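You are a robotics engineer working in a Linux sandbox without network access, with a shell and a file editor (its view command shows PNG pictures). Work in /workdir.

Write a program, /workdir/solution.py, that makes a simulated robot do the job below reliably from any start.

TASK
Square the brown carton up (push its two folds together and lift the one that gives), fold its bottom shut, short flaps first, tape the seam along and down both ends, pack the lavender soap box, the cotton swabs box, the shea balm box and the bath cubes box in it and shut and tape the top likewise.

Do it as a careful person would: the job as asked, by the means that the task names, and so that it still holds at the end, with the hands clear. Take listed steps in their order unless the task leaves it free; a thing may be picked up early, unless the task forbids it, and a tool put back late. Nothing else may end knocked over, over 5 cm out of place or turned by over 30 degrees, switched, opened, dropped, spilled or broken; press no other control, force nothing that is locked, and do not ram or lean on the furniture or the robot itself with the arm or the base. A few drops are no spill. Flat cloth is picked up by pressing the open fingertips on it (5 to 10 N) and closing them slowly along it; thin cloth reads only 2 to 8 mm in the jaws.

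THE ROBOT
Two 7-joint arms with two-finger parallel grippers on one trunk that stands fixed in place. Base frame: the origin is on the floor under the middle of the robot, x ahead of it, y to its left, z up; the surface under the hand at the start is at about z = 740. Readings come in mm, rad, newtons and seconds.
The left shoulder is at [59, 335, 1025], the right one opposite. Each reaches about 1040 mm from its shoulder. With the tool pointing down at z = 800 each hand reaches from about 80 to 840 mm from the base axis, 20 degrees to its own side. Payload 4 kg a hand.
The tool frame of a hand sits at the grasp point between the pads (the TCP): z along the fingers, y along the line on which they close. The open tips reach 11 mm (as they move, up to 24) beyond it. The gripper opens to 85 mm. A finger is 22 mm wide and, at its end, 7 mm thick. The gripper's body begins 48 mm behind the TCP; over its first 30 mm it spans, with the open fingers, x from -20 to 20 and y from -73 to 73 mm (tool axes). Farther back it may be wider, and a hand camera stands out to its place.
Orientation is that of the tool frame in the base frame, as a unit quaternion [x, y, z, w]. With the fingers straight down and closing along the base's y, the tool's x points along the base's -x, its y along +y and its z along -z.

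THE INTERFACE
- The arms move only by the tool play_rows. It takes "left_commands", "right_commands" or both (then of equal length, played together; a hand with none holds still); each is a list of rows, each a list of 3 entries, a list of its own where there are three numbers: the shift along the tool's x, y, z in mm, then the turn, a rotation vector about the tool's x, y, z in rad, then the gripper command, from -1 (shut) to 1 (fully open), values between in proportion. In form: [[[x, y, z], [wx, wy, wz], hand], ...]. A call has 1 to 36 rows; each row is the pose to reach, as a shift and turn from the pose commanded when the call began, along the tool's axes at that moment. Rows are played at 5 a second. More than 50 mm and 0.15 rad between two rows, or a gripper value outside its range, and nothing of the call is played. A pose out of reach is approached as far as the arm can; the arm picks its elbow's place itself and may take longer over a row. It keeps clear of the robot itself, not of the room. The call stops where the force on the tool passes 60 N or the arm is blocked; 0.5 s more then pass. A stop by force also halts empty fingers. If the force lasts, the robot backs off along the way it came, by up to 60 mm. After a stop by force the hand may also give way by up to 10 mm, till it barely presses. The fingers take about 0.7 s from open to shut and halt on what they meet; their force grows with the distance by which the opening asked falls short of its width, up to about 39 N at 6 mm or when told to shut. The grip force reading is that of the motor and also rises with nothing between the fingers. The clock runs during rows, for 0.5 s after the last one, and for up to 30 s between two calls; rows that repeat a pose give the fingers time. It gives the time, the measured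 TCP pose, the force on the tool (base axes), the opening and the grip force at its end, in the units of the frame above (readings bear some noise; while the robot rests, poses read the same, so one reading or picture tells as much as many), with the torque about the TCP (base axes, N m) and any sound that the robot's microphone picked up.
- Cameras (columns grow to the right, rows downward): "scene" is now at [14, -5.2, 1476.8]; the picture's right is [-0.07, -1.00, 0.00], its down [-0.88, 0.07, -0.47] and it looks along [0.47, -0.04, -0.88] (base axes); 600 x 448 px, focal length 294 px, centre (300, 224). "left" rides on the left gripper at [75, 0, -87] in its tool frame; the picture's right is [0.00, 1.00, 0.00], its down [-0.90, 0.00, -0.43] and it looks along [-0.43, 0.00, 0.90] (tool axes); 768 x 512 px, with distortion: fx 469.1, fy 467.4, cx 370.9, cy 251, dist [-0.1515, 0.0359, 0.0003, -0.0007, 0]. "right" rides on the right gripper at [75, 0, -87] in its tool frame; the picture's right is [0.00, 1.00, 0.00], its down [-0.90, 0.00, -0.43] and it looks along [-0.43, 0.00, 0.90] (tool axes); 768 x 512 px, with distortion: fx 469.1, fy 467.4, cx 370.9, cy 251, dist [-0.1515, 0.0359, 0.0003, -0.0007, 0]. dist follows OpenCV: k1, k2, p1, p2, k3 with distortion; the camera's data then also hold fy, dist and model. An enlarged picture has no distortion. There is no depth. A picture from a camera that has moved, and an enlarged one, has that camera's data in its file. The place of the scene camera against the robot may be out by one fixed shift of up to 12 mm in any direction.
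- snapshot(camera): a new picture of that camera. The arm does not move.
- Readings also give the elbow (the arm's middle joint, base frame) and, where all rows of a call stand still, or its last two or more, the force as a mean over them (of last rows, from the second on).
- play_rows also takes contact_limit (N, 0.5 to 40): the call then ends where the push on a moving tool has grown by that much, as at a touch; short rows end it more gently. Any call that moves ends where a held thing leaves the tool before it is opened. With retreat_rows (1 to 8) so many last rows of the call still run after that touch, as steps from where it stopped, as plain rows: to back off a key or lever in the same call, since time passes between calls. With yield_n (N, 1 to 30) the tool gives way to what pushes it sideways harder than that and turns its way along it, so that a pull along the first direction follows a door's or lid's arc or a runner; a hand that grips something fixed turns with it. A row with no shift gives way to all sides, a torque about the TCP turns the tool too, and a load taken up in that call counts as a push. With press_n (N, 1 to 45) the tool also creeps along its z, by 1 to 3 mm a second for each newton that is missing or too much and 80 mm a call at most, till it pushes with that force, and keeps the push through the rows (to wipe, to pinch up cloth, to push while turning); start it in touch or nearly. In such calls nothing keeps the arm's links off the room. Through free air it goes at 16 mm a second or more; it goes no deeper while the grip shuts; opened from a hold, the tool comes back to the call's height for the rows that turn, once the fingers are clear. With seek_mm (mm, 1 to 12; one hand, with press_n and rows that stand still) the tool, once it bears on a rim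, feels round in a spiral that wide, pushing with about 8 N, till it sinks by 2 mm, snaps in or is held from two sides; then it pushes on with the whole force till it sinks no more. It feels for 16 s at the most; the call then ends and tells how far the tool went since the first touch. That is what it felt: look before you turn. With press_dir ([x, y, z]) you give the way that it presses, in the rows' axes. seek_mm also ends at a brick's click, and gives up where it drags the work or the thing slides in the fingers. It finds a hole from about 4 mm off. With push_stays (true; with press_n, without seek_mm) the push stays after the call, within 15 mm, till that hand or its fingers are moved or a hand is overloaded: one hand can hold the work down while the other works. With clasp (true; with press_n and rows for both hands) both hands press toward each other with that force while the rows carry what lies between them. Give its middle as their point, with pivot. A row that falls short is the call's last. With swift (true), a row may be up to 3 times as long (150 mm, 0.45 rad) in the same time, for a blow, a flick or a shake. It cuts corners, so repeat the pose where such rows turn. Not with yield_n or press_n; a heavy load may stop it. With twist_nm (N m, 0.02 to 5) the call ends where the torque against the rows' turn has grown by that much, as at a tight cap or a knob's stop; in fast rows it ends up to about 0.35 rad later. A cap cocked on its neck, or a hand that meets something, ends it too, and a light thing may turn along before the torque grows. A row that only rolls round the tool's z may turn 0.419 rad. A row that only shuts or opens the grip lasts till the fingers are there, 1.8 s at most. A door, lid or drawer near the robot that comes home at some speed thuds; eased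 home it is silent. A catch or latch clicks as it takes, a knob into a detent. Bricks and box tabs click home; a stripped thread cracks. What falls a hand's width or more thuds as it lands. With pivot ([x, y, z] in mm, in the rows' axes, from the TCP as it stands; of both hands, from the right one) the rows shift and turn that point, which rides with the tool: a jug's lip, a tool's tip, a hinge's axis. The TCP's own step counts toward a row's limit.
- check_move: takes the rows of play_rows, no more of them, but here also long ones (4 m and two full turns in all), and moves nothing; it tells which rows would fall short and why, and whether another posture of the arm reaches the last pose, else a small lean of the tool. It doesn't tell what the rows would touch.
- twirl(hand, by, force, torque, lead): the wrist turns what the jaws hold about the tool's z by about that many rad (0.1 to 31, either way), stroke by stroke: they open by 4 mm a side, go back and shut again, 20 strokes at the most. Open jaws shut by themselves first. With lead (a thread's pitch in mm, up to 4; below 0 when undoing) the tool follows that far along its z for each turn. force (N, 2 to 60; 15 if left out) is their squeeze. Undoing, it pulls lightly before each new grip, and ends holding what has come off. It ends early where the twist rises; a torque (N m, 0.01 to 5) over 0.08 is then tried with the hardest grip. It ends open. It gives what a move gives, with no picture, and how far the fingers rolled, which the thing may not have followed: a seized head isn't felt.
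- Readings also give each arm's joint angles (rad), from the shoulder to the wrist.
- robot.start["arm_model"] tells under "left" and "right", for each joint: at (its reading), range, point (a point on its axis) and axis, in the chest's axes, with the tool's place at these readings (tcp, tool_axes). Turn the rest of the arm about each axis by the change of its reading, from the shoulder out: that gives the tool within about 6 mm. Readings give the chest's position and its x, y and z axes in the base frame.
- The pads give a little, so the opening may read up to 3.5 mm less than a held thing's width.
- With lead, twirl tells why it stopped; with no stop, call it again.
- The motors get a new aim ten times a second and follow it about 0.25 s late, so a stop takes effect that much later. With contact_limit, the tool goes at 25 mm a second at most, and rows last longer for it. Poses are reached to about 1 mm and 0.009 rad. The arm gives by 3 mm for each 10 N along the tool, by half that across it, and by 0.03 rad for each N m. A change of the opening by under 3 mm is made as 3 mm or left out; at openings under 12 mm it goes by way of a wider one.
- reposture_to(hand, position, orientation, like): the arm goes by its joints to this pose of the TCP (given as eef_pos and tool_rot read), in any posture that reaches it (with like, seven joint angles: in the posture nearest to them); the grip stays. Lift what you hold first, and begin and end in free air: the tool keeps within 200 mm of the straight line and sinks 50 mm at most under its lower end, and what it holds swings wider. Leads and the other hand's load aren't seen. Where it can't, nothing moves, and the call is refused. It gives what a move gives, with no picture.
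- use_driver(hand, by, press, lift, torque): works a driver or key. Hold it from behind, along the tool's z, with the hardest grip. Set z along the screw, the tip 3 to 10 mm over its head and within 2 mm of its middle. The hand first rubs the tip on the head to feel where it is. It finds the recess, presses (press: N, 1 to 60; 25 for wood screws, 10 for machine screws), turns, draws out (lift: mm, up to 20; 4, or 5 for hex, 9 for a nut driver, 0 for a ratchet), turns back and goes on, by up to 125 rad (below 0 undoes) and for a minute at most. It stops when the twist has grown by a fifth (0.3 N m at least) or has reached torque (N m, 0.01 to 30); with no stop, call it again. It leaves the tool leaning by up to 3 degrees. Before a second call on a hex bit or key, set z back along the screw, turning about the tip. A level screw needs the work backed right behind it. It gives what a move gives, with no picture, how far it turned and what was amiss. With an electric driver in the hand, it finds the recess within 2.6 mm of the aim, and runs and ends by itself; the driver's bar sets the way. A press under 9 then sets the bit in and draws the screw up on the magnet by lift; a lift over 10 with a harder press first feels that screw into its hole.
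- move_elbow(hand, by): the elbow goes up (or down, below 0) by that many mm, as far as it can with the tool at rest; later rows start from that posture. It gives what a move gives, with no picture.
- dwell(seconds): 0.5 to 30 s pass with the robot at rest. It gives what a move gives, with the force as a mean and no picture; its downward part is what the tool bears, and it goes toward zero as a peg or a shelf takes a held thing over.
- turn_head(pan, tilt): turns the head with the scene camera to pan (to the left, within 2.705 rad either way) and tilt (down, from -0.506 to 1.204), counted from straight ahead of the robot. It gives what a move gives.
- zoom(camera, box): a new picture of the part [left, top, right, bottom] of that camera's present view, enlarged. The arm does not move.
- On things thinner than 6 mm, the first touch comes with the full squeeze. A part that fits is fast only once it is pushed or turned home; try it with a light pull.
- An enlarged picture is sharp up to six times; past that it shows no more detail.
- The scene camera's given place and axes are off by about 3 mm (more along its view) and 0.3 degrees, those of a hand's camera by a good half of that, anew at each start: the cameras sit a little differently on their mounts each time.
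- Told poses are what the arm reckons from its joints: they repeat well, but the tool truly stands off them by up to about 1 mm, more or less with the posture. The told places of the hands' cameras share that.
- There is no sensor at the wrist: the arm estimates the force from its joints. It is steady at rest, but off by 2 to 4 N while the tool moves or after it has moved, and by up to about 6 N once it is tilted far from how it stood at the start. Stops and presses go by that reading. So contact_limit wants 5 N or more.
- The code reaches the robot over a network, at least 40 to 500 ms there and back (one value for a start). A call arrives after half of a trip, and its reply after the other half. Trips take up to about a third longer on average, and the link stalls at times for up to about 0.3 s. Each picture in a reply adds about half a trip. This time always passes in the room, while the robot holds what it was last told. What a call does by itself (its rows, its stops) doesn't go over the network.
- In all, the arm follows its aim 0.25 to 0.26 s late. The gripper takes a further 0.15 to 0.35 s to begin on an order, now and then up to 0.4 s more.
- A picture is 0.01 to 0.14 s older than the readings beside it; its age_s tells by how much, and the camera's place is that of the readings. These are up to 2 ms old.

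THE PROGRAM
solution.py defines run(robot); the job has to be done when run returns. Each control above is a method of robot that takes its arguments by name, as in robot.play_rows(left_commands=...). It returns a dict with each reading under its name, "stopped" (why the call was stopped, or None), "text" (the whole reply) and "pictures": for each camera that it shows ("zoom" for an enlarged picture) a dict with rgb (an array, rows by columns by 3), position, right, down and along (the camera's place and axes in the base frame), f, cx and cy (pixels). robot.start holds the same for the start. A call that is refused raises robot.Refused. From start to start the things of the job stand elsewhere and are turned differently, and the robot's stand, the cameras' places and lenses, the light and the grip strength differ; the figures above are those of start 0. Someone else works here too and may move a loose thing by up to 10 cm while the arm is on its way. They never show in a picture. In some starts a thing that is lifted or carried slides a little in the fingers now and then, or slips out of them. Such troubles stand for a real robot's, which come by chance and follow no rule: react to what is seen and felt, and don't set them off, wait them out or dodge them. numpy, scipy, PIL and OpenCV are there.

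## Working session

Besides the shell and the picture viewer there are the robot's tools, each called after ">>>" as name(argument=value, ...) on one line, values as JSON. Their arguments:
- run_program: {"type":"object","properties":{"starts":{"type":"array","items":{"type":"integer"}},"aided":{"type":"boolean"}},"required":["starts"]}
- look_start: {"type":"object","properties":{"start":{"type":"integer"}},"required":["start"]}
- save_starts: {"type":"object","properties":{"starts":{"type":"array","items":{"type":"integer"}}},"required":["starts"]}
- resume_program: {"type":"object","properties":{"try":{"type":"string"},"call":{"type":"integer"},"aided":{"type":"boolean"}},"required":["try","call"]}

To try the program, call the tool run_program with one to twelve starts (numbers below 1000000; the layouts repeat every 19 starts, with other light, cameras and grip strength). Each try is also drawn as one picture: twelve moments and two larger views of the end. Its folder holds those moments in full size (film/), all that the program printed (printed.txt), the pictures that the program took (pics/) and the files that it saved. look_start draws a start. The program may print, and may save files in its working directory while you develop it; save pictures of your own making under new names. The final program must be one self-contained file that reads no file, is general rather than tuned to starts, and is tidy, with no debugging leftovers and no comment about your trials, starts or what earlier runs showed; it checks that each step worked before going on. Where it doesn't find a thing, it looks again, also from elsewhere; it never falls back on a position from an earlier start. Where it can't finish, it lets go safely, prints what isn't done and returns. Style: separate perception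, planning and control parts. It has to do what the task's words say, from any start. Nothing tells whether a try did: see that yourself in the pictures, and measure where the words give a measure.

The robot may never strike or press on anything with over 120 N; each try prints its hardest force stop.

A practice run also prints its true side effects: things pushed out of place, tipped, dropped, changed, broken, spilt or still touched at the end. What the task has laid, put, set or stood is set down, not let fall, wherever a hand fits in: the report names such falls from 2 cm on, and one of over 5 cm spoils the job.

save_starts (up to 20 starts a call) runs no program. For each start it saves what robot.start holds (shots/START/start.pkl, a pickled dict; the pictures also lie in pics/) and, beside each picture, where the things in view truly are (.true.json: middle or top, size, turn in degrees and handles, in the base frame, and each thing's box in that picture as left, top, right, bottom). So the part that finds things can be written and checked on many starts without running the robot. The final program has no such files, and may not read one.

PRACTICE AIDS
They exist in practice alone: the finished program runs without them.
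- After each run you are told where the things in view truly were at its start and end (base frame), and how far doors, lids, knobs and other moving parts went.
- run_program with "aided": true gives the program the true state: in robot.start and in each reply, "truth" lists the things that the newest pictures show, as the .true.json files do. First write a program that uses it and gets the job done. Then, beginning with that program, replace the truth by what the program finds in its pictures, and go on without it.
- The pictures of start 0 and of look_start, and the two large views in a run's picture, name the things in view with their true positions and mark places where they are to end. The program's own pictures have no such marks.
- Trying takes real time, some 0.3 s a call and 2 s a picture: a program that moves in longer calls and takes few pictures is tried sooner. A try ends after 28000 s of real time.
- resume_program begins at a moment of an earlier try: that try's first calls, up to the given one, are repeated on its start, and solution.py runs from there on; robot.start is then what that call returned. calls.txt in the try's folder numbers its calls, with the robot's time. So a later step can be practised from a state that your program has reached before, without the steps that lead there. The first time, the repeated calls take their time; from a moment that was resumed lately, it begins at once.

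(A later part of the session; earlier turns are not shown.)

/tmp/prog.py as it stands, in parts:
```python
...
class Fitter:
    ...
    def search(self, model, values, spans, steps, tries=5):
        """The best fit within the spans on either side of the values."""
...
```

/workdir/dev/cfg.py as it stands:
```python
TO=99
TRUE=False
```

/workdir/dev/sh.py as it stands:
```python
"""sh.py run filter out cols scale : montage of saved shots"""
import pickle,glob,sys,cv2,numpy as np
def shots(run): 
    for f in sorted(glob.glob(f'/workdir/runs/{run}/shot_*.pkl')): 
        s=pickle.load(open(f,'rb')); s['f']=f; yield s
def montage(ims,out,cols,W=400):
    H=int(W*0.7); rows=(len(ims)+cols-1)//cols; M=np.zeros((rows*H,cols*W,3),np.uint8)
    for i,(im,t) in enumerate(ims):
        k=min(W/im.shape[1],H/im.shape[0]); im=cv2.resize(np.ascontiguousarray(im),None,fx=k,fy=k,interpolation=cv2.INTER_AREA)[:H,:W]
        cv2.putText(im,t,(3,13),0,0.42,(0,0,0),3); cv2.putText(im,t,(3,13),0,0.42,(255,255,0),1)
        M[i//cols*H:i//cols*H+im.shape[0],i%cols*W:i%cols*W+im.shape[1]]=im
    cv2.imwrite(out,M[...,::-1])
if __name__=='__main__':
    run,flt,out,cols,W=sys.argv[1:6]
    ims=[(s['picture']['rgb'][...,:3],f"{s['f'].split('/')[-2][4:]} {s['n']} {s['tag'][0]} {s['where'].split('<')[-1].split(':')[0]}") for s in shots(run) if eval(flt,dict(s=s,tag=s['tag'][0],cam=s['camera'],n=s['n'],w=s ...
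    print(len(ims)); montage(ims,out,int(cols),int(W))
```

```bash
cd /workdir; cat dev/s/1_a_view.py; python3 dev/sh.py '058_start[012]*' "tag=='box' and 'take_box:2129' in w and s['tag'][1][1]['name'][:3] in ('lav','cot')" /tmp/a.png 4 400
```

```text
# ======================================================================================
# Perception: models of the things are fitted to the edges and colours of pictures
# ======================================================================================

def rise(x, start, end):
    return np.clip((x - start) / (end - start), 0, 1)


def smooth(image, sigma):
    return cv2.GaussianBlur(image, (0, 0), sigma)


class View:
    """A picture with its camera, whose place may be corrected by a shift. Hulls of points hide parts of it."""

    # Hue, how far it may be off, and the saturations at which the colour sets in and is sure.
    COLOURS = {
        "kraft": (30, 14, 0.12, 0.25), "red": (3, 13, 0.42, 0.55), "orange": (24, 13, 0.52, 0.66),
        "purple": (280, 50, 0.08, 0.2), "teal": (168, 45, 0.08, 0.2), "pink": (352, 24, 0.12, 0.22),
    }

    def __init__(self, picture, shift=(0, 0, 0), hulls=()):
        self.rgb = np.asarray(picture["rgb"], np.float32)[..., :3]
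        self.position = np.array(picture["position"], float) + shift
        self.axes = np.array([picture[name] for name in ("right", "down", "along")], float)
        self.focal = np.array([picture["f"], picture.get("fy", picture["f"])], float)
        self.centre = np.array([picture["cx"], picture["cy"]], float) - 0.5
        self.distortion = np.array(picture.get("dist", np.zeros(5)), float)
        self.size = np.array(self.rgb.shape[1::-1])
        self.clear = np.zeros(self.rgb.shape[:2], np.float32)
        self.clear[3:-3, 3:-3] = 1
        self._maps = {}
        for points in hulls:
            if np.min((points - self.position) @ self.axes[2]) > 10:
                cv2.fillConvexPoly(self.clear, cv2.convexHull(np.int32(self.project(points))), 0)

    def project(self, points):
        """Columns and rows of points; those behind or far beside the camera land outside the picture."""
        local = (points - self.position) @ self.axes.T
        flat = np.clip(local[..., :2] / np.maximum(local[..., 2:], 1.0), -1.5, 1.5)
        if self.distortion.any():
            k1, k2, p1, p2, k3 = self.distortion
            x, y = flat[..., 0], flat[..., 1]
            r2 = x * x + y * y
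            gain = 1 + r2 * (k1 + r2 * (k2 + r2 * k3))
            flat = np.stack([x * gain + 2 * p1 * x * y + p2 * (r2 + 2 * x * x),
                             y * gain + p1 * (r2 + 2 * y * y) + 2 * p2 * x * y], -1)
        return self.centre + self.focal * flat

    def scale(self, point):
        """Pixels for each mm at a point."""
        return self.focal[0] / max(30.0, (point - self.position) @ self.axes[2])

    def _edges(self):
        """How distinct the edge at each pixel is (0 to 1), times the cosine and sine of twice its direction."""
        red, green, blue = np.log(smooth(self.rgb, 0.8) + 12).transpose(2, 0, 1)
        channels = np.dstack([(red + green + blue) / 3, smooth(red - green, 0.7), smooth(blue - green, 0.7)])
        dx, dy = (cv2.Sobel(channels, cv2.CV_32F, *order, scale=1 / 8) for order in ((1, 0), (0, 1)))
        turned = np.dstack([np.sum(dy * dy - dx * dx, -1), -2 * np.sum(dx * dy, -1)])
        strength = np.sqrt(np.linalg.norm(turned, axis=-1))
        around = smooth(strength, 3.5)
        peak = cv2.dilate(strength, np.ones((5, 5)))
        grain = max(0.004, 2 * np.median(strength))
        distinct = np.maximum(strength - 0.8 * around, 0) / (np.maximum(peak - 0.8 * around, 0) + grain)
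        return turned * (distinct / (strength ** 2 + 1e-12))[..., None]

    def _colour(self, name):
        """How well each pixel has the colour (0 to 1)."""
        if name.startswith("not "):
            return 1 - self._colour(name[4:])
        hue, saturation, value = cv2.split(cv2.cvtColor(smooth(self.rgb, 1.0) / 255, cv2.COLOR_RGB2HSV))
        if name.startswith("glossy "):
            return np.maximum(self._colour(name[7:]), 0.5 * rise(value, 0.8, 0.92))
        if name == "black":
            return rise(value, 0.36, 0.24)
        if name in ("grey", "paper"):
            wood = np.median(saturation[self._colour("kraft") > 0.9])
            return rise(saturation / wood, *((0.65, 0.45) if name == "grey" else (0.85, 0.65))) * rise(value, 0.2, 0.3)
        middle, spread, faint, sure = self.COLOURS[name]
        return rise(np.abs(wrap(hue - middle)), spread, 0.7 * spread) * rise(saturation, faint, sure) * rise(value, 0.08, 0.16)

    def _map(self, name, blur):
        """Edges or a colour, blurred by about so many pixels; the last channel tells where the picture is clear."""
        level = int(np.clip(np.round(2 * np.log2(max(blur, 0.5))), -2, 10))
        if name not in self._maps:
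            found = self._edges() if name == "edges" else self._colour(name)[..., None]
            self._maps[name] = np.float32(np.dstack([found * self.clear[..., None], self.clear]))
        if (name, level) not in self._maps:
            image = smooth(self._maps[name], 2 ** (level / 2))
            if name == "edges":
                image[..., :2] *= np.hypot(1, 2 ** (level / 2) / 1.6)
                image[..., :2] /= np.maximum(1, np.linalg.norm(image[..., :2], axis=-1, keepdims=True))
            self._maps[name, level] = image
        return self._maps[name, level]

    def sample(self, name, points, blur=0.0):
        """A map at rows of points."""
        return cv2.remap(self._map(name, blur), np.float32(self.project(points)), None, cv2.INTER_LINEAR)

    def edge_match(self, points, ahead, blur):
        """How well an edge runs from each point toward the one ahead (-1 to 1), and whether the point is clear."""
        step = self.project(ahead) - self.project(points)
        x, y = step[..., 0], step[..., 1]
        found = self.sample("edges", points, blur)
        return (found[..., 0] * (x * x - y * y) + found[..., 1] * 2 * x * y) / (x * x + y * y + 1e-9), found[..., 2]

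    def shows_tape(self, start, way, across):
        """Whether 10 mm of a lane from this point on are redder or glossier than the card on both sides of it."""
        def mean(offset):
            offsets = np.outer((-1, 1), TAPE_HALF + offset + np.arange(-3, 4)).reshape(-1, 1, 1)
            points = start + np.arange(10)[:, None] * way + offsets * across
            return np.log(cv2.remap(self.rgb, np.float32(self.project(points)), None, cv2.INTER_LINEAR).mean((0, 1)) + 8)

        red, green, _ = mean(-8) - mean(8)
        return red - green > 0.025 or green > 0.1


@dataclass(frozen=True, eq=False)
class Slab:
    """A cuboid: a corner, its axes as columns, and its size along them."""
    corner: np.ndarray
    axes: np.ndarray
    size: tuple

    @staticmethod
    def spanning(x, y, z):
        low, high = np.array([x, y, z], float).T
        return Slab(low, np.eye(3), tuple(high - low))

    def at(self, shares):
        return self.corner + (np.array(shares, float) * self.size) @ self.axes.T

    def placed(self, origin, frame):
        return Slab(origin + frame @ self.corner, frame @ self.axes, self.size)

    def corners(self):
        return self.at(list(itertools.product((0, 1), repeat=3)))

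    def sides(self):
        """The twelve edges, as pairs of corners in shares of the size."""
        return [(a, b) for a, b in itertools.combinations(itertools.product((0, 1), repeat=3), 2)
                if np.abs(np.subtract(a, b)).sum() == 1]

    def edges(self, step):
        return np.concatenate([line(*self.at(pair), step) for pair in self.sides()])

    def spots(self, step):
        """Points on all faces, clear of the edges."""
        counts = np.maximum(1, np.round(np.array(self.size) / step))
        shares = [(np.arange(count) + 0.5) / count for count in counts]
        faces = [itertools.product(*shares[:i], (0, 1), *shares[i + 1:]) for i in range(3)]
        return self.at([share for face in faces for share in face])

    def hides(self, eye, points):
        start = (eye - self.corner) @ self.axes
        way = (points - eye) @ self.axes + 1e-9
        low, high = (0.3 - start) / way, (np.array(self.size) - 0.3 - start) / way
        enter, leave = np.minimum(low, high).max(-1), np.maximum(low, high).min(-1)
        return (enter < leave) & (enter < 1) & (leave > 0)


def line(a, b, step):
    """Edge points from a to b, each with a point 1 mm further on."""
    count = int(np.linalg.norm(b - a) / step + 0.5)
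    points = a + ((np.arange(count) + 0.5) / max(count, 1))[:, None] * (b - a)
    return np.stack([points, points + unit(b - a)], 1)


def circle(middle, radius, step):
    """Edge points round a level circle."""
    angles = np.linspace(0, 2 * np.pi, int(2 * np.pi * radius / step), endpoint=False)[:, None] + [0, 1 / radius]
    return middle + radius * np.stack([np.cos(angles), np.sin(angles), 0 * angles], -1)


def loop(corners, step):
    """Edge points round a polygon."""
    return np.concatenate([line(a, b, step) for a, b in zip(corners, np.roll(corners, -1, 0))])


def rectangle(half_x, half_y, z=0.0):
    return np.array([(-half_x, -half_y, z), (half_x, -half_y, z), (half_x, half_y, z), (-half_x, half_y, z)])


@dataclass(frozen=True, eq=False)
class Model:
    """A thing in its own frame: points on its edges, coloured spots, and the slabs that may hide them."""
    edges: np.ndarray
    spacing: float
    spots: dict
    slabs: list

    def screens(self, place):
        """Its slabs as it stands at a place."""
        return [slab.placed(place.at(), place.frame) for slab in self.slabs]

    def seen_from(self, eye, screens=()):
        """The visible edge points, their weights, and the visible spots. Edges that lie close together share a weight."""
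        def seen(points, beside=False):
            hidden = np.zeros(len(points), bool)
            for slab in [*self.slabs, *screens]:
                hidden |= slab.hides(eye, eye + 3 * (points - eye) if beside and slab in self.slabs else points)
            return ~hidden

        edges = self.edges[seen(self.edges[:, 0])]
        rays = (edges - eye) * np.linalg.norm(eye) / np.linalg.norm(edges - eye, axis=-1, keepdims=True)
        points, ways = rays[:, 0], rays[:, 1] - rays[:, 0]
        ways = ways / (np.linalg.norm(ways, axis=-1, keepdims=True) + 1e-9)
        along = ways @ points.T - np.sum(ways * points, -1, keepdims=True)
        across = np.sqrt(np.abs(distance.cdist(points, points, "sqeuclidean") - along ** 2))
        near = rise(np.abs(along), self.spacing, 0) * rise(across, self.spacing / 2, self.spacing / 4) * (ways @ ways.T) ** 2
        colours = {name: spots[seen(spots, name.startswith("not "))] for name, spots in self.spots.items()}
        return edges, 1 / np.maximum(1, near.sum(1)), colours


@dataclass(frozen=True, eq=False)
class Fit:
    """Three numbers that place a model, the evidence for it, and how well its visible edges and spots match (0 to 1)."""
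    values: np.ndarray
    score: float
    edges: float
    colour: float
    seen: float

    @property
    def place(self):
        return Place(*map(float, self.values))

    def good(self, edges=0.2, colour=0.0):
        return self.edges > edges and self.colour >= colour and self.seen > 15


def on_table(values, height=0.0):
    """Origins and frames for rows of (x, y, yaw)."""
    frames = Rotation.from_rotvec(np.radians(values[:, 2:]) * Z).as_matrix()
    return np.c_[values[:, :2], np.full(len(values), TABLE + height)], frames


class Fitter:
    """Searches for the three numbers that put a model on its picture; `placing` makes origins and frames of them."""

    EDGE_BAR, COLOUR_BAR = 0.2, 0.5     # what a visible point has to match to count in favour
    FINEST = 0.3

    def __init__(self, views, placing=on_table, screens=(), softness=0.5):
        self.views, self.placing, self.screens, self.softness = views, placing, screens, softness

    def _visible(self, model, values):
        (origin,), (frame,) = self.placing(values[None])
        screens = [slab.placed(-frame.T @ origin, frame.T) for slab in self.screens]
        return [model.seen_from(frame.T @ (view.position - origin), screens) for view in self.views]

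    def _sums(self, parts, values, step):
        """For each row of values: the summed match and count of the edge points, then of the spots."""
        origins, frames = self.placing(values)
        origins, frames, thin = origins[:, None], frames.transpose(0, 2, 1), int(np.clip(step / 3, 1, 3))
        sums = np.zeros((4, len(values)))
        for view, (edges, weights, colours) in zip(self.views, parts):
            blur = max(0.5 * step, self.softness) * view.scale(origins.mean((0, 1)))
            if len(edges):
                points, ahead = (edges[::thin, i] @ frames + origins for i in (0, 1))
                sums[:2] += thin * (np.array(view.edge_match(points, ahead, blur)) @ weights[::thin])
            for name, spots in colours.items():
                if len(spots):
                    sums[2:] += view.sample(name, spots @ frames + origins, blur).sum(1).T
        return sums

    def _best(self, parts, values, step, count=1):
        """The best rows of values that are not each other's neighbours."""
        sums = np.hstack([self._sums(parts, values[i:i + 1500], step) for i in range(0, len(values), 1500)])
        scores = sums[0] - self.EDGE_BAR * sums[1] + sums[2] - self.COLOUR_BAR * sums[3]
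        fits = []
        for _ in range(count):
            i = scores.argmax()
            fits.append(Fit(values[i], scores[i], sums[0, i] / (sums[1, i] + 1), (sums[2, i] + 1) / (sums[3, i] + 1), sums[1, i]))
            scores = np.where(np.linalg.norm(values - values[i], axis=1) < 2.5 * step, -np.inf, scores)
        return fits

    def rate(self, model, values, step=FINEST):
        values = np.array(values, float)
        return self._best(self._visible(model, values), values[None], step)[0]

    def refine(self, model, values, steps, finest=FINEST):
        """Climb from the values with ever shorter steps; the first of the steps is in mm."""
        values, steps = np.array(values, float), np.array(steps, float)
        around = np.array(list(itertools.product((0, -1, 1), repeat=3)))
        parts = self._visible(model, values)
        while True:
            for _ in range(4):
                fit, = self._best(parts, values + around * steps, steps[0])
                values, before = fit.values, values
                if np.array_equal(values, before):
                    break
            if steps[0] <= finest:
                return self.rate(model, values, finest)
            steps /= 2

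    def search(self, model, values, spans, steps, tries=5):
        """The best fit within the spans on either side of the values."""
        values, steps = np.array(values, float), np.array(steps, float)
        ranges = [step * np.arange(-round(span / step), round(span / step) + 1) for span, step in zip(spans, steps)]
        starts = []
        for turns in np.array_split(ranges[2], 1 + int(np.ptp(ranges[2]) / 45)):
            grid = values + np.array(list(itertools.product(*ranges[:2], turns)))
            starts += self._best(self._visible(model, grid.mean(0)), grid, steps[0], tries)
        starts = [fit.values for fit in sorted(starts, key=lambda fit: -fit.score)[:tries]] + [values]
        best = max((self.refine(model, start, steps / 2, finest=1.3) for start in starts), key=lambda fit: fit.score)
        return self.refine(model, best.values, steps / max(steps[0], 2))
11
```

View /tmp/a.png

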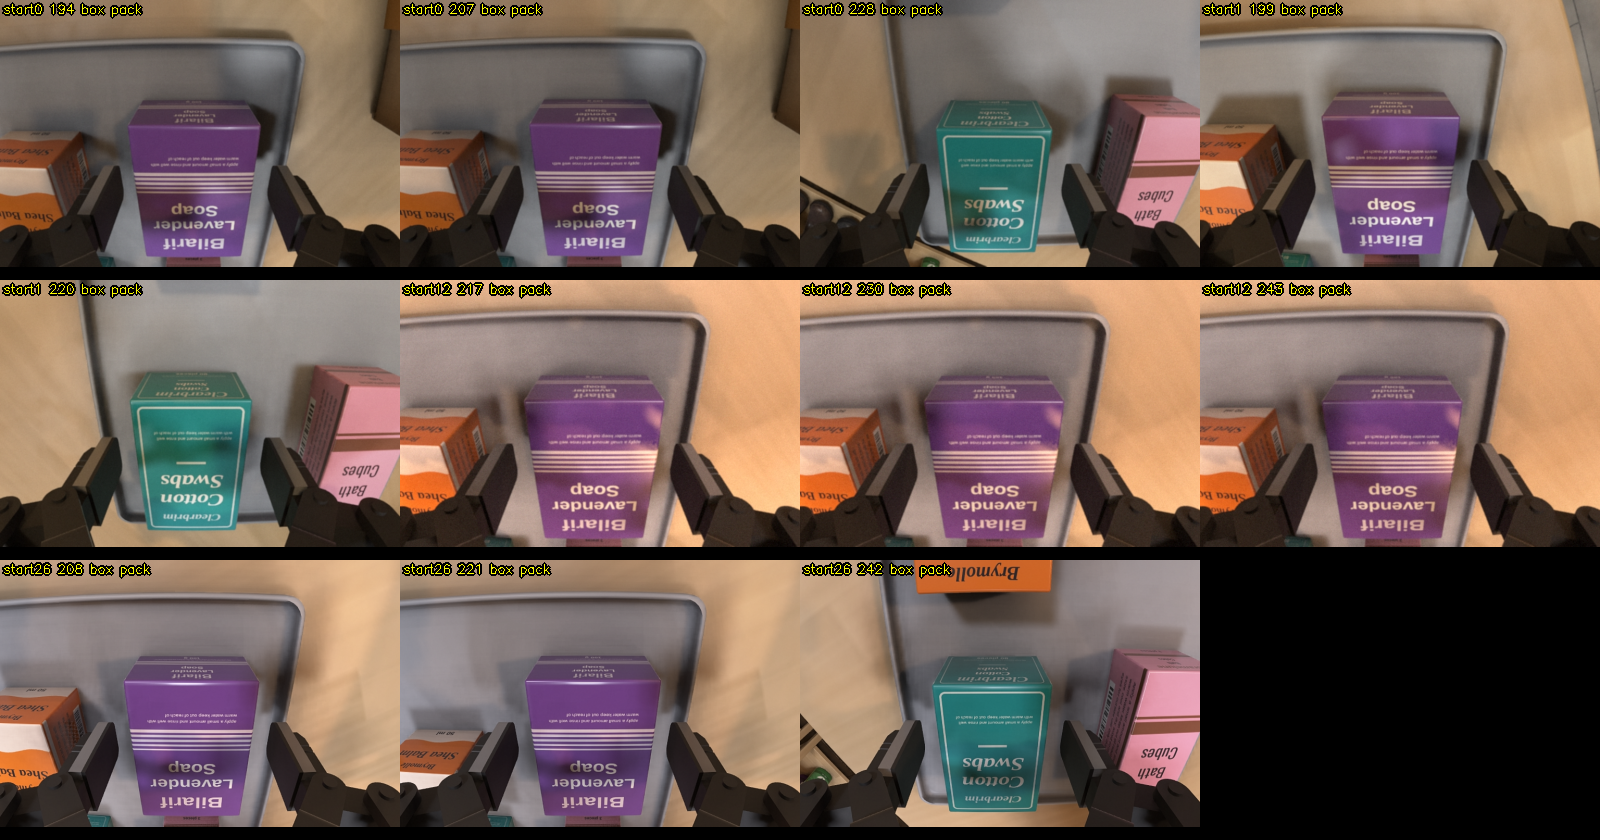

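```bash
cd /workdir; cat > dev/margins.py <<'E'
import re,sys,glob,collections,numpy as np
S=collections.defaultdict(list)
for pat in sys.argv[1:]:
  for f in sorted(glob.glob(f'/workdir/runs/{pat}/log.txt')):
    prev=''
    for l in open(f):
        if not l.startswith('   >'):
            m=re.match(r'\d+ \d+s (\w+) (\S+)',l)
            if m: prev=m.group(2)
            continue
        name=l.split()[1]
        fits=re.findall(r'\[e(-?[\d.]+) c([\d.]+) n(\d+) s(-?\d+)',l)
        err=re.search(r'err \[([^\]]*)\]',l); err=np.array(err.group(1).split(),float) if err else None
        key=name+' '+re.sub(r':\d+','',prev).split('<')[0]
        if name=='box': key+=prev.split('<')[0].split(':')[1]
        if name=='carton': key='carton '+(re.search(r'\) (\w+) ',l).group(1) if ')' in l.split('[')[0] else 'None')
        S[key].append((f.split('/')[-2],[tuple(map(float,x)) for x in fits],err,l))
for k,v in sorted(S.items()):
    F=np.array([x for _,fs,_,_ in v for x in fs]); E=np.array([e for _,_,e,_ in v if e is not None])
    print(f'{k:34s} n={len(v):3d}', (f'e {F[:,0].min():.2f}/{np.median(F[:,0]):.2f} c {F[:,1].min():.2f}/{np.median(F[:,1]):.2f} seen {F[:,2].min():.0f}' if len(F) else ''), (f'err max {np.abs(E).max(0).round(1)}' if len(E) else ''))
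E
python3 dev/margins.py '058_*'; grep -h 'untaped\|carton_moved True' runs/058_*/log.txt | cut -c1-200; grep -h '##' runs/058_*/log.txt | sed 's/.*## //' | sed 's/[0-9.-]\+/N/g' | sort | uniq -c | sort -rn | cut -c1-220 | head -30
```

```text
align bring_to_taping              n= 12 e 0.30/0.35 c 1.00/1.00 seen 172 err max [1.6 1.9 0.4]
align slide_flat                   n=  6 e 0.37/0.43 c 0.51/0.79 seen 103 err max [0.7 1.1 0.5]
box take_box2121                   n= 50 e 0.35/0.51 c 0.76/0.90 seen 65 err max [1.4 1.  0.8]
box take_box2129                   n= 25 e 0.19/0.30 c 0.83/0.92 seen 69 err max [1.2 2.  0.9]
carton inverted                    n= 42 e 0.31/0.37 c 1.00/1.00 seen 145 err max [2.6 2.5 1. ]
carton lying                       n=  6 e 0.39/0.43 c 1.00/1.00 seen 144 err max [2.  1.4 0.3]
carton tube                        n= 18 e 0.18/0.45 c 0.53/0.75 seen 111 err max [ 9.5 10.   0.8]
carton upright                     n= 51 e 0.34/0.38 c 1.00/1.00 seen 128 err max [2.  1.7 0.6]
carton_moved confirm               n= 84 e 0.33/0.38 c 0.55/1.00 seen 53 
find_gun put_gun_back              n= 11 e 0.46/0.51 c 0.94/0.99 seen 228 err max [3.7 2.5 0.6]
find_gun take_gun                  n= 11 e 0.46/0.52 c 0.94/0.99 seen 218 err max [3.2 3.  0.9]
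goods pack                         n= 25 e 0.43/0.54 c 0.69/0.83 seen 67 
held_gun check_hold                n= 33 e 0.44/0.51 c 0.63/0.94 seen 102 err max [3.2 0.  4. ]
held_gun return_gun                n= 11 e 0.42/0.45 c 0.79/0.86 seen 96 err max [3.1 0.  1.6]
lying_gun take_gun                 n= 33 e 0.44/0.55 c 0.81/0.85 seen 158 err max [1.2 2.8 1.4]
packed_box see_packed              n= 20 e 0.52/0.64 c 0.65/0.90 seen 65 err max [1.4 1.4 0.6]
survey survey                      n=  6  
untaped check_tape                 n= 11 e 0.22/0.27 c 1.00/1.00 seen 118 
   > untaped   [e0.28 c1.00 n118 s10 [ 480.8 -100.8 -138.7] 0.3s] [e0.30 c1.00 n158 s16 [ 481.   -99.2 -139.3] 0.3s]
   > untaped   [e0.23 c1.00 n137 s5 [ 482.8 -138.5 -141.4] 0.2s] [e0.24 c1.00 n136 s6 [ 480.5 -139.5 -138.5] 0.2s]
   > untaped   [e0.26 c1.00 n163 s10 [ 455.  -117.2 -140.5] 0.3s] [e0.27 c1.00 n162 s11 [ 454.2 -117.  -139.6] 0.3s]
   > untaped   [e0.27 c1.00 n135 s9 [ 460.2 -123.  -139.5] 0.2s] [e0.23 c1.00 n135 s5 [ 459.2 -120.  -139.4] 0.3s]
   > untaped   [e0.26 c1.00 n162 s10 [ 399.  -192.8 -134. ] 0.3s] [e0.24 c1.00 n161 s7 [ 399.2 -192.5 -133.8] 0.2s]
   > untaped   [e0.28 c1.00 n161 s13 [ 398.8  -81.  -129.4] 0.3s] [e0.29 c1.00 n162 s15 [ 400.8  -80.  -129.6] 0.3s]
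   > untaped   [e0.26 c1.00 n135 s8 [ 379.5 -130.  -124.5] 0.2s] [e0.27 c1.00 n137 s10 [ 379.2 -129.5 -124.6] 0.3s]
   > untaped   [e0.30 c1.00 n163 s17 [ 389.  -161.2 -129.2] 0.3s] [e0.25 c1.00 n162 s9 [ 388.  -161.8 -128.4] 0.3s]
   > untaped   [e0.27 c1.00 n137 s10 [ 389.5 -158.8 -124.6] 0.2s] [e0.24 c1.00 n135 s6 [ 390.  -160.2 -124.7] 0.2s]
   > untaped   [e0.28 c1.00 n119 s10 [ 418.8 -190.2 -140.5] 0.2s] [e0.33 c1.00 n161 s21 [ 420.2 -189.8 -140.2] 0.3s]
   > untaped   [e0.22 c1.00 n135 s3 [ 451.2 -191.2 -139. ] 0.2s] [e0.28 c1.00 n135 s11 [ 450.5 -189.2 -139.2] 0.2s]
     24 stopped in row N (left hand): the held thing left the tool; the commanded pose is now the measured one
     22 heard: rip
     13 stopped in row N (right hand): the held thing left the tool; the commanded pose is now the measured one
     11 heard: snap
     11 heard: rip, rip, rip, rip, rip
      8 stopped in row N (left hand): the force on the tool changed by as much as was asked; the commanded pose now lies on the row's line, as far along as the tool got
      5 heard: snap, rip, rip, rip
      5 heard: rip, snap, rip, rip
      5 heard: rip, rip, rip
      1 heard: rip, rip, rip, rip
```

```bash
cd /workdir; grep -h 'left the tool' runs/058_*/log.txt | awk '{print $4}' | sort | uniq -c; grep '   > carton .* tube 2' runs/058_*/log.txt | cut -c1-230 | awk '/e0.[123]/'; cat dev/s/3_control.py
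```

```text
     11 finish_strip:2073<tape:2108
      8 finish_strip:2088<tape:2108
      6 fold_past_square:1820<square_up:1833
      6 fold_past_square:1822<square_up:1833
      3 lift_fold:1806<square_up:1832
      2 lift_fold:1811<square_up:1832
      1 quarter_turn:1870<do:1718
runs/058_start0/log.txt:   > carton (520 -136 -95.7) tube 2 [0, 0, 0] err [ -8.4 -10.   -0.7] [e0.31 c0.54 n134 s17 [ 519.8 -135.8  -95.7] 0.2s]
runs/058_start1/log.txt:   > carton (461 -145 -121.7) tube 2 [0, 0, 0] err [-1.2 -3.3 -0.7] [e0.33 c0.60 n139 s24 [ 460.8 -145.2 -121.7] 0.2s]
runs/058_start12/log.txt:   > carton (428 -187 -91.4) tube 2 [0, 0, 0] err [-3.9 -7.8 -0.4] [e0.36 c0.58 n136 s26 [ 428.2 -187.   -91.4] 0.2s]
runs/058_start8/log.txt:   > carton (385 -266 -89.9) tube 2 [0, 0, 0] err [-9.5 -5.2  0.1] [e0.35 c0.53 n135 s22 [ 384.8 -265.5  -89.9] 0.2s]


# ======================================================================================
# Control
# ======================================================================================

class Arms:
    """Moves the hands through poses in the base frame and keeps track of what they were last told."""

    ROWS_PER_CALL = 36

    def __init__(self, robot, models):
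        self.robot, self.models, self.reading = robot, models, robot.start
        self.told = {hand: self.measured(hand) for hand in HANDS}
        self.held = {}      # the width of what each hand holds
        self.sounds = []

    def measured(self, hand):
        turn = Rotation.from_quat(self.reading[hand + "_tool_rot"]).as_matrix()
        return Pose(np.array(self.reading[hand + "_eef_pos"], float), turn, self.opening(hand))

    def opening(self, hand):
        return float(self.reading[hand + "_opening"])

    def joints(self, hand):
        return np.array(self.reading[hand + "_joint angles"], float)

    def force(self, hand):
        return np.array(self.reading[hand + "_ft_force"], float)

    def torque(self, hand):
        return np.array(self.reading[hand + "_torque"], float)

    def give(self, hand):
        """How far a load has pushed the hand off the pose it was told."""
        return self.measured(hand).p - self.told[hand].p

    def heard(self, sound):
        return any(sound in line for line in self.sounds)

    def _check_loads(self):
        for hand, width in list(self.held.items()):
            squeezed = self.opening(hand) > self.told[hand].gap + 0.8 and self.reading[hand + "_gripper_force"] > 3
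            if not squeezed or abs(self.opening(hand) - width) > 5:
                del self.held[hand]
                raise Trouble(f"the {hand} hand has lost its hold")

    def _note(self, reading):
        self.reading = reading
        self.sounds += [line for line in reading["text"].splitlines() if line.startswith("heard")]

    def _adopt(self, hand):
        self.told[hand] = self.measured(hand).opened(self.told[hand].gap)

    def _rows(self, legs, step, turn):
        """Poses for each hand, row by row, through its waypoints; the hands pass their waypoints together."""
        now = {hand: self.told[hand] for hand in legs}
        rows = []
        for i in range(max(map(len, legs.values()))):
            goal = {hand: poses[min(i, len(poses) - 1)] for hand, poses in legs.items()}
            count = max(max(np.linalg.norm(goal[hand].p - now[hand].p) / step,
                            np.linalg.norm(now[hand].turn_to(goal[hand])) / turn) for hand in legs)
            count = max(1, int(np.ceil(count - 1e-6)))
            rows += [{hand: now[hand].toward(goal[hand], k / count) for hand in legs} for k in range(1, count + 1)]
            now = goal
        return rows

    def _play(self, rows, options):
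        """One call. Returns the number of rows that were done, and why it stopped, if it did."""
        commands = {}
        for hand in rows[0]:
            start = self.told[hand]
            commands[hand + "_commands"] = [
                [(start.R.T @ (row[hand].p - start.p)).tolist(), start.turn_to(row[hand]).tolist(),
                 float(np.clip(2 * row[hand].gap / FULL_GAP - 1, -1, 1))] for row in rows]
        try:
            self._note(self.robot.play_rows(**commands, **options))
        except self.robot.Refused as refusal:
            raise Trouble(f"a move was refused: {refusal}") from refusal
        stop = self.reading["stopped"]
        if not stop:
            self.told.update(rows[-1])
            short = [line for line in self.reading["text"].splitlines() if "out of reach" in line]
            for hand in rows[0]:
                if any(line.startswith(hand) for line in short):
                    self._adopt(hand)
            return len(rows), short[0] if short else None
        number = re.search(r"row (\d+)", stop)
        done = min(int(number.group(1)), len(rows)) if number else len(rows)
        self.told.update(rows[done - 1])
        for hand in HANDS:
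            self._adopt(hand)
        return done, stop

    def reposture(self, hand, pose, q=None):
        """Go by the joints to a nearby pose in free air, in this posture or the usual one."""
        q = self.models[hand].usual(pose) if q is None else q
        try:
            self._note(self.robot.reposture_to(hand=hand, position=pose.p.tolist(), like=q.tolist(),
                                               orientation=Rotation.from_matrix(pose.R).as_quat().tolist()))
        except self.robot.Refused:
            return
        self.told[hand] = pose.opened(self.told[hand].gap)

    def unwind(self, hand):
        """Bring an arm whose hand is far from everything into its usual posture, if it is not."""
        model, q = self.models[hand], self.joints(hand)
        if q[1] < 0.05 or q[5] < 0.1 or abs(q[4]) > 2 or model.swivel(model.forward(q)[2]) < 3:
            self.reposture(hand, self.told[hand])

    def _set_elbow(self, hand, q):
        """Swing the elbow to its place in this posture, with the tool at rest."""
        model = self.models[hand]
        now = model.forward(self.joints(hand))[2]
        if model.swivel(now) < 2:
            return self.reposture(hand, self.told[hand], q)
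        try:
            self._note(self.robot.move_elbow(hand=hand, by=float(model.forward(q)[2][3, 2] - now[3, 2])))
        except self.robot.Refused:
            pass

    def ready_elbow(self, hand, poses, enough=0.05, avoid=()):
        """Set the elbow so that the arm can follow the poses. Returns how many of them it then can."""
        model, q = self.models[hand], self.joints(hand)
        margins = model.margins_along(q, poses, avoid)
        if margins.min() >= enough:
            return len(poses)

        def merit(margins, swivel):
            return np.minimum.accumulate(np.minimum(margins, 0.35)).mean() + min(margins.min(), 0.35) - abs(swivel - 40) / 900

        best = (merit(margins, 40), margins, None)
        for swivel, posture in model.swung(q, self.told[hand]):
            margins = model.margins_along(posture, poses, avoid)
            if merit(margins, swivel) > best[0] + 0.01:
                best = (merit(margins, swivel), margins, posture)
        _, margins, posture = best
        if posture is not None:
            self._set_elbow(hand, posture)
        tight = np.flatnonzero(margins < min(0.04, margins[0] - 0.01))
        return max(2, tight[0] - 2) if len(tight) else len(poses)

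    def prepare(self, left=None, right=None, avoid=()):
        """Set the elbows for a whole manoeuvre while the hands are still free."""
        for hand, poses in zip(HANDS, (left, right)):
            if poses is not None:
                self.ready_elbow(hand, [row[hand] for row in self._rows({hand: list(poses)}, 60, 0.2)], 0.25, avoid)

    def move(self, left=None, right=None, step=45.0, turn=0.13, rest=0, **options):
        """Play waypoints (or one pose) for one hand or both. Returns whether a touch ended it early."""
        legs = {hand: [poses] if isinstance(poses, Pose) else list(poses)
                for hand, poses in zip(HANDS, (left, right)) if poses is not None}
        rows = self._rows(legs, step, turn)
        rows += rows[-1:] * rest
        for _ in range(len(rows) + 4):
            if not rows:
                break
            before = dict(self.told)
            count = min(self.ready_elbow(hand, [row[hand] for row in rows[:self.ROWS_PER_CALL]]) for hand in rows[0])
            done, stop = self._play(rows[:count], options)
            self._check_loads()
            if not stop:
                rows = rows[done:]
            elif "left the tool" in stop:
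                # Fingers that come free of a load read like a loss, so go on.
                rest_of = [{**before, **row} for row in rows[done - 1:]]
                rows = self._rows({hand: [row[hand] for row in rest_of] for hand in HANDS}, step, turn)
            elif "contact_limit" in options and "out of reach" not in stop:
                return True
            else:
                raise Trouble(stop)
        return False

    def grip(self, hand, gap):
        self.move(**{hand: self.told[hand].opened(gap)}, rest=4)

    def take(self, hand, gap, width):
        self.grip(hand, gap)
        self.held[hand] = width
        self._check_loads()

    def release(self, hand, gap):
        del self.held[hand]
        self.grip(hand, gap)

    def lift(self, left=None, right=None, step=30.0):
        """Shift the hands by these vectors."""
        shifts = {hand: shift for hand, shift in zip(HANDS, (left, right)) if shift is not None}
        self.move(**{hand: self.told[hand].moved(shift) for hand, shift in shifts.items()}, step=step)

    def _roll_path(self, hand, goal):
        """Waypoints to the goal that roll the way round for which the wrist has the room."""
        start = self.told[hand]
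        upright = [spin_between(pose.R[:, 2], -Z) @ pose.R for pose in (start, goal)]
        roll = np.degrees(np.arctan2(np.cross(upright[0][:, 0], upright[1][:, 0])[2], upright[0][:, 0] @ upright[1][:, 0]))
        model, best = self.models[hand], None
        for angle in (roll, roll - 360 * np.sign(roll)):
            path = []
            for share in np.linspace(0, 1, 9)[1:]:
                along = unit((1 - share) * start.R[:, 2] + share * goal.R[:, 2])
                R = spin_between(-Z, along) @ spin(Z, share * angle) @ upright[0]
                path.append(Pose(start.p + share * (goal.p - start.p), R, goal.gap))
            q, beyond = self.joints(hand), 0.0
            for pose in path:
                q = model.follow(q, pose, limited=False)[0]
                beyond = max(beyond, abs(q[6]) - 2.6)
            cost = beyond + abs(angle) / 720
            if best is None or cost < best[0]:
                best = (cost, path)
        return best[1]

    def carry(self, hand, goal):
        """Go to a pose in free air with a long load, by the way that leaves the joints the most room."""
        start, model = self.told[hand], self.models[hand]
        best = (-np.inf, None)
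        for share, turned, inward in itertools.product((0.25, 0.5), (0.25, 0.5, 0.75), (0, 60, 120)):
            via = start.toward(goal, turned)
            p = start.p + share * (goal.p - start.p)
            via = replace(via, p=p + inward * unit((model.shoulder - p) * [1, 1, 0])).level(max(start.p[2], goal.p[2]) - 30)
            rows = [row[hand] for row in self._rows({hand: [via, goal]}, 80, 0.25)]
            merit = min(model.margins_along(self.joints(hand), rows).min(), 0.25) - inward / 3000
            best = max(best, (merit, via), key=lambda option: option[0])
        self.move(**{hand: [best[1], goal]}, step=30, turn=0.1)

    def swing(self, left=None, right=None):
        """Go straight to poses in free air, however far the hands have to roll."""
        self.move(**{hand: self._roll_path(hand, goal) for hand, goal in zip(HANDS, (left, right)) if goal is not None},
                  turn=0.145)
```

```bash
cd /workdir; sed -n 1,225p dev/s/4_job.py
```

```text
# ======================================================================================
# The job
# ======================================================================================

class Job:
    """The steps in their order. Each looks before it touches, and looks again to see that it worked.

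    A step that raises Trouble can be begun anew once the hands have let go.
    """

    ASIDE = {"left": np.array([430.0, 210.0, 1035.0]), "right": np.array([430.0, -520.0, 1035.0])}
    ATTEMPTS = 5

    def __init__(self, robot):
        models = {hand: ArmModel(robot.start, hand) for hand in HANDS}
        self.arms = Arms(robot, models)
        self.sight = Sight(robot, self.arms)
        self.planner = SitePlanner(models, self.sight.table)
        self.carton = self.shape = self.site = self.pitch = None
        self.gun = self.gun_home = self.hold = self.box_home = None
        self.stacks = {-1: FLOOR, 1: FLOOR}
        self.attempt = 0

    def steps(self):
        return [
            ("look the table over", self.survey),
            ("square the carton up", self.square_up),
            ("stand it bottom up", lambda: self.quarter_turn(TUBE, INVERTED)),
            ("place it for taping", self.bring_to_taping),
            ("fold the bottom shut", self.fold_shut),
            ("tape the bottom", self.tape),
            ("put the tape gun back", self.put_gun_back),
            ("place the carton for turning", self.carry_shut),
            ("lay it on its side", lambda: self.quarter_turn(INVERTED.shut(), LYING)),
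            ("stand it upright", lambda: self.quarter_turn(LYING, UPRIGHT)),
            ("place it for packing", self.bring_to_taping),
            *[(f"pack the {name}", partial(self.pack, name)) for name in GOODS],
            ("fold the top shut", self.fold_shut),
            ("tape the top", self.tape),
            ("put the tape gun back", self.put_gun_back),
        ]

    def do(self, step):
        for self.attempt in range(self.ATTEMPTS):
            try:
                return step()
            except Trouble as trouble:
                last = trouble
                self.let_go()
        raise last

    def let_go(self):
        """Put down what the hands hold and take them aside, as far as each part of that works."""
        for part in (self.withdraw_gun, partial(self.withdraw, "left"), partial(self.withdraw, "right"),
                     self.return_box, self.return_gun, partial(self.aside, left=-Y, right=X)):
            with suppress(Trouble):
                part()

    def withdraw(self, hand):
        arms = self.arms
        if hand not in arms.held:
            if 2 < arms.opening(hand) - arms.told[hand].gap:
                arms.grip(hand, min(FULL_GAP, arms.opening(hand) + 12))
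            pose = arms.measured(hand).opened(arms.told[hand].gap)
            back = pose.moved(-30 * pose.R[:, 2])
            arms.move(**{hand: [back, back.level(max(back.p[2], self.ASIDE[hand][2]))]}, step=15)

    def aside(self, left=None, right=None):
        """Take the hands out of the view of the carton, each with its camera toward the given side."""
        goals = {hand: Pose(self.ASIDE[hand], axes(-Z, camera), FOLD_GAP)
                 for hand, camera in zip(HANDS, (left, right)) if camera is not None and hand not in self.arms.held}
        if goals:
            self.arms.swing(**goals)
        for hand in goals:
            self.arms.unwind(hand)

    def look(self, *shapes):
        """Find the carton, which has one of these shapes or else the one it had."""
        self.carton, self.shape = self.sight.carton(self.carton, shapes or [self.shape])
        return self.carton

    def confirm(self):
        if self.sight.carton_moved(self.carton, self.shape):
            raise Trouble("the carton was moved")

    def survey(self):
        arms = self.arms
        arms.move(**{hand: [arms.told[hand].level(max(1045, arms.told[hand].p[2])),
                            replace(arms.told[hand], p=self.ASIDE[hand])] for hand in HANDS})
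        for hand in HANDS:
            arms.reposture(hand, Pose(self.ASIDE[hand], axes(-Z, X), FULL_GAP))
        self.carton, self.gun = self.sight.survey()
        self.look(FLAT)

    # ---- squaring up

    def slide_flat(self):
        """Draw the flat carton to where there is room to open it and tip it over."""
        arms = self.arms
        arms.swing(*flat_viewing_poses(self.carton))
        flat = self.carton = self.sight.align(self.carton, FLAT, HANDS)
        self.site, self.pitch = self.planner.turning_site(flat, flat=True)
        path = [slide_poses(place, 4) for place in [flat] + self.planner.slide_path(flat, self.site)]
        arms.swing(*slide_poses(flat, 150))
        arms.prepare(*zip(*path))
        arms.move(*slide_poses(flat, 45))
        self.confirm()
        arms.move(*path[0], step=8, rest=2)
        arms.move(*zip(*path), step=10, turn=0.05, rest=2)
        arms.move(*[[pose, pose.moved(90 * Z)] for pose in slide_poses(self.site, 30)], step=20)
        self.carton = self.site
        if not self.look(FLAT).near(self.site, 20, 6):
            raise Trouble("the flat carton did not come along")

    def lift_fold(self, push, lower):
        """Push the folds together and lift the right one. Where the carton stays flat, lay it down again."""
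        arms, flat, first = self.arms, self.carton, self.shape.wall

        def poses(angle, push):
            return (left_fold_pose(flat, 7 + 15 * ramp(angle, 50, 75) + 8 * ramp(angle, 85, 92), push),
                    right_fold_pose(flat, angle, push, lower * ramp(angle, 30, 10)))

        def follow(*angles):
            angles = [angle for angle in angles if angle >= first] or [first]
            arms.move(*zip(*[poses(angle, push * ramp(angle, 42, 12)) for angle in angles]), step=4, turn=0.06, rest=2)

        start = poses(first, -10)
        arms.swing(*[pose.moved((110 + 150 * sin(first)) * Z) for pose in start])
        arms.prepare([start[0], left_fold_pose(flat, 30, 0), left_fold_pose(flat, 10, -120).moved(170 * Z)],
                     [right_fold_pose(flat, angle) for angle in (first, 45, 70, 96, 120, 144) if angle >= first])
        arms.move(*[[pose.moved(60 * Z), pose.moved(20 * Z)] for pose in start])
        arms.move(*start, step=8)
        follow(2, 2, *range(3, 13))
        follow(*range(15, 46, 3))
        if (arms.give("right") - arms.give("left")) @ flat.u > 17:
            follow(*range(42, 2, -4), 2)
            arms.move(*start, step=4)
            raise Trouble("the carton does not open")
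        follow(*range(50, 90, 5), 88, 92, 96)

    def fold_past_square(self):
        """Fold the walls well past square, so that they spring back to about square."""
        arms, flat = self.arms, self.carton
        arms.move(right=right_fold_pose(flat, 97, press=11), step=2, rest=2)
        left = arms.told["left"]
        arms.move(left=[left.moved(10 * Z - 12 * flat.u), left.moved(70 * Z - 50 * flat.u),
                        left_fold_pose(flat, 10, -120).moved(170 * Z)])
        arms.move(right=[right_fold_pose(flat, angle, press=11 - 5 * ramp(angle, 105, 120))
                         for angle in np.linspace(97, 144, 12)], step=8, rest=2)
        arms.move(right=[right_fold_pose(flat, angle, press=6 - 10 * ramp(angle, 110, 90), hooked=True)
                         for angle in np.linspace(144, 85, 24)], step=8, rest=2)
        right = arms.told["right"]
        arms.move(right=[right.moved(30 * flat.u + 15 * Z), right.moved(100 * flat.u + 70 * Z)], step=15)

    def square_up(self):
        if self.attempt:
            self.look(FLAT, *HALF_OPEN, TUBE)
        if self.shape == FLAT and not (self.site and self.carton.near(self.site, 20, 6)):
            self.slide_flat()
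        self.lift_fold(*((19, 0), (23, 2), (23, -2))[self.attempt % 3])
        self.fold_past_square()
        self.aside(left=-Y, right=Y)
        self.look(TUBE, *HALF_OPEN, FLAT)
        if self.shape.wall < 72:
            raise Trouble("the carton does not stay square")

    # ---- moving and turning the carton

    def clasp(self, poses, path):
        """Close both hands on the end walls and follow the path; poses(half) has them that far from the middle."""
        arms = self.arms
        arms.move(*poses(OUT_LONG + 22), step=30)
        arms.move(*poses(OUT_LONG + 4), step=10)
        arms.move(*poses(CLASP_HALF), step=3, rest=2)
        if (arms.give("right") - arms.give("left")) @ self.carton.u < 2:
            raise Trouble("the carton is not between the hands")
        arms.move(*zip(*path), step=10, turn=0.06, rest=2)

    def quarter_turn(self, before, after):
        """Tip the carton a quarter turn away from the robot, between both hands."""
        arms, section = self.arms, QUARTER_TURNS[before.stand]
        if self.attempt:
            self.look(before, after)
            if self.shape.stand == after.stand:
                return

        def poses(place, turned, half, lift=0.0):
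            middle = place.at(0, 0, clasp_height(section, turned) + lift)
            return clasp_poses(middle, place.u, half, CLASP_TILT, self.pitch - turned)

        start = clasp_middle(self.carton, self.shape)
        arms.swing(*poses(start, 0, OUT_LONG + 45, 90))
        path = [poses(start.toward(self.site, turned / 90), turned, CLASP_HALF, 10) for turned in range(0, 91, 6)]
        arms.prepare(*zip(*path))
        self.confirm()
        self.clasp(lambda half: poses(start, 0, half), path)
        arms.move(*poses(self.site, 90, CLASP_HALF, 1), step=3, rest=2)
        arms.move(*poses(self.site, 90, OUT_LONG + 8, 1), step=4)
        arms.move(*zip(poses(self.site, 90, OUT_LONG + 25, 8), poses(self.site, 60, OUT_LONG + 70, 110)))
        self.carton = self.site
        if after != LYING:
            self.aside(left=X, right=Y)
        self.look(after, before)
        if self.shape.stand != after.stand:
            raise Trouble("the carton did not tip over")

    def carry_shut(self):
        """Take the carton with its taped bottom up to where it can be tipped over, between both hands."""
        arms, start = self.arms, self.look()
        self.site, self.pitch = self.planner.turning_site(start, flat=False)

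        def poses(place, half, lift=0.0):
            return clasp_poses(place.at(0, 0, RIM_INVERTED - 28 + lift), place.u, half, TURN_TILT)

        arms.swing(*poses(start, OUT_LONG + 25, 90))
        self.confirm()
        self.clasp(lambda half: poses(start, half),
                   [poses(start.toward(self.site, share), CLASP_HALF, 7) for share in np.linspace(0, 1, 13)])
        arms.move(*poses(self.site, CLASP_HALF, 0), step=3, rest=2)
        arms.move(*poses(self.site, OUT_LONG + 8), step=4)
        arms.move(*poses(self.site, OUT_LONG + 60, 40))
        self.carton = self.site
        if not self.look().near(self.site, 25, 8):
```

```bash
cd /workdir; grep '   > carton ' runs/058_*/log.txt | cut -c1-260 | grep 'e0\.[012]'; grep -n 'quarter_turn:1870' runs/058_*/log.txt | cut -c1-330 | grep 'left the'; sed -n 225,232p dev/s/4_job.py; sed -n '/^def run/,$p' dev/h.py | tail -42
```

```text
runs/058_start12/log.txt:   > carton (305 -306 -96.9) tube 91 [0, 0, 0] err [0.1 1.6 0.1] [e0.18 c0.75 n139 s13 [ 364.5 -194.   -97.2] 0.9s] [e0.47 c1.00 n191 s51 [ 304.6 -306.2  -96.9] 1.9s]
runs/058_start26/log.txt:56:49 154s play quarter_turn:1870<do:1718 |l 424,9,869 e 0.0,0.0,0.0 F 0,-0,1 q -0.3,1.3,-0.8,1.4,-0.4,1.3,0.9 |r 424,-269,869 e 0.0,0.0,0.0 F -0,-0,3 q -0.8,1.7,-1.4,1.3,0.3,1.7,0.5 ## stopped in row 3 (right hand): the held thing left the tool; the commanded pose is now the measured one
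        if not self.look().near(self.site, 25, 8):
            raise Trouble("the carton did not come along")

    def bring_to_taping(self):
        """Take the open carton by its far long flap to where it is shut and taped."""
        arms, rim = self.arms, self.shape.rim
        start = self.look() if self.attempt else self.carton
        goal = self.planner.taping_site(self.planner.gun_hold(self.gun), rim)
def run(robot):
    global Sight
    if CFG['TRUE']: Sight = TruthSight
    elif 'watch' in globals(): watch(Sight)
    saved = pickle.load(open('/workdir/runs/' + CFG['RESUME'], 'rb')) if robot.start['time_s'] > 0 else None
    start = saved['start'] if saved else {k: v for k, v in robot.start.items()}
    proxy = Proxy(robot, start, saved['calls'] if saved else 0)
    job = proxy.job = Job(proxy)
    first = 0
    if saved:
        job.__dict__.update(thaw(saved['job'])); job.sight.__dict__.update(thaw(saved['sight']))
        job.arms.told, job.arms.held, job.arms.reading, job.planner.table, first = thaw(saved['told']), saved['held'], robot.start, job.sight.table, saved['step']
    t0, marks, let_go = time.time(), [], job.let_go

    def loud():
        e = sys.exc_info()[1]
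        print(f'TROUBLE call {proxy.n}', str(e)[:150], [f'{f.name}:{f.lineno}' for f in traceback.extract_tb(e.__traceback__)][1:][-3:])
        let_go()
    job.let_go = loud
    job.ATTEMPTS = CFG.get('ATTEMPTS', 3)
    try:
        for k, (name, step) in list(enumerate(job.steps()))[first:CFG['TO']]:
            job.do(step)
            keep = lambda o, skip: freeze({a: b for a, b in o.__dict__.items() if a not in skip})
            pickle.dump(dict(start=start, calls=proxy.n, step=k + 1, told=freeze(job.arms.told), held=job.arms.held,
                             job=keep(job, ('arms', 'sight', 'planner', 'let_go')), sight=keep(job.sight, ('r', 'robot', 'arms', 'models'))), open(f's{k + 1}.pkl', 'wb'))
            marks.append(f's{k + 1}={proxy.n}')
        if CFG['EXTRA']:
            globals().update(job=job, arms=job.arms, robot=proxy); exec(open('/workdir/dev/' + CFG['EXTRA']).read(), globals())
    except Exception as e:
        print('FAILED', type(e).__name__, e, [f'{f.name}:{f.lineno}' for f in traceback.extract_tb(e.__traceback__)][-6:])
        proxy.snapshot(camera='scene')
    proxy.flush()
    open('marks.txt', 'w').write(' '.join(marks))
    print(*marks[-2:], f'{time.time() - t0:.0f}s real')
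```

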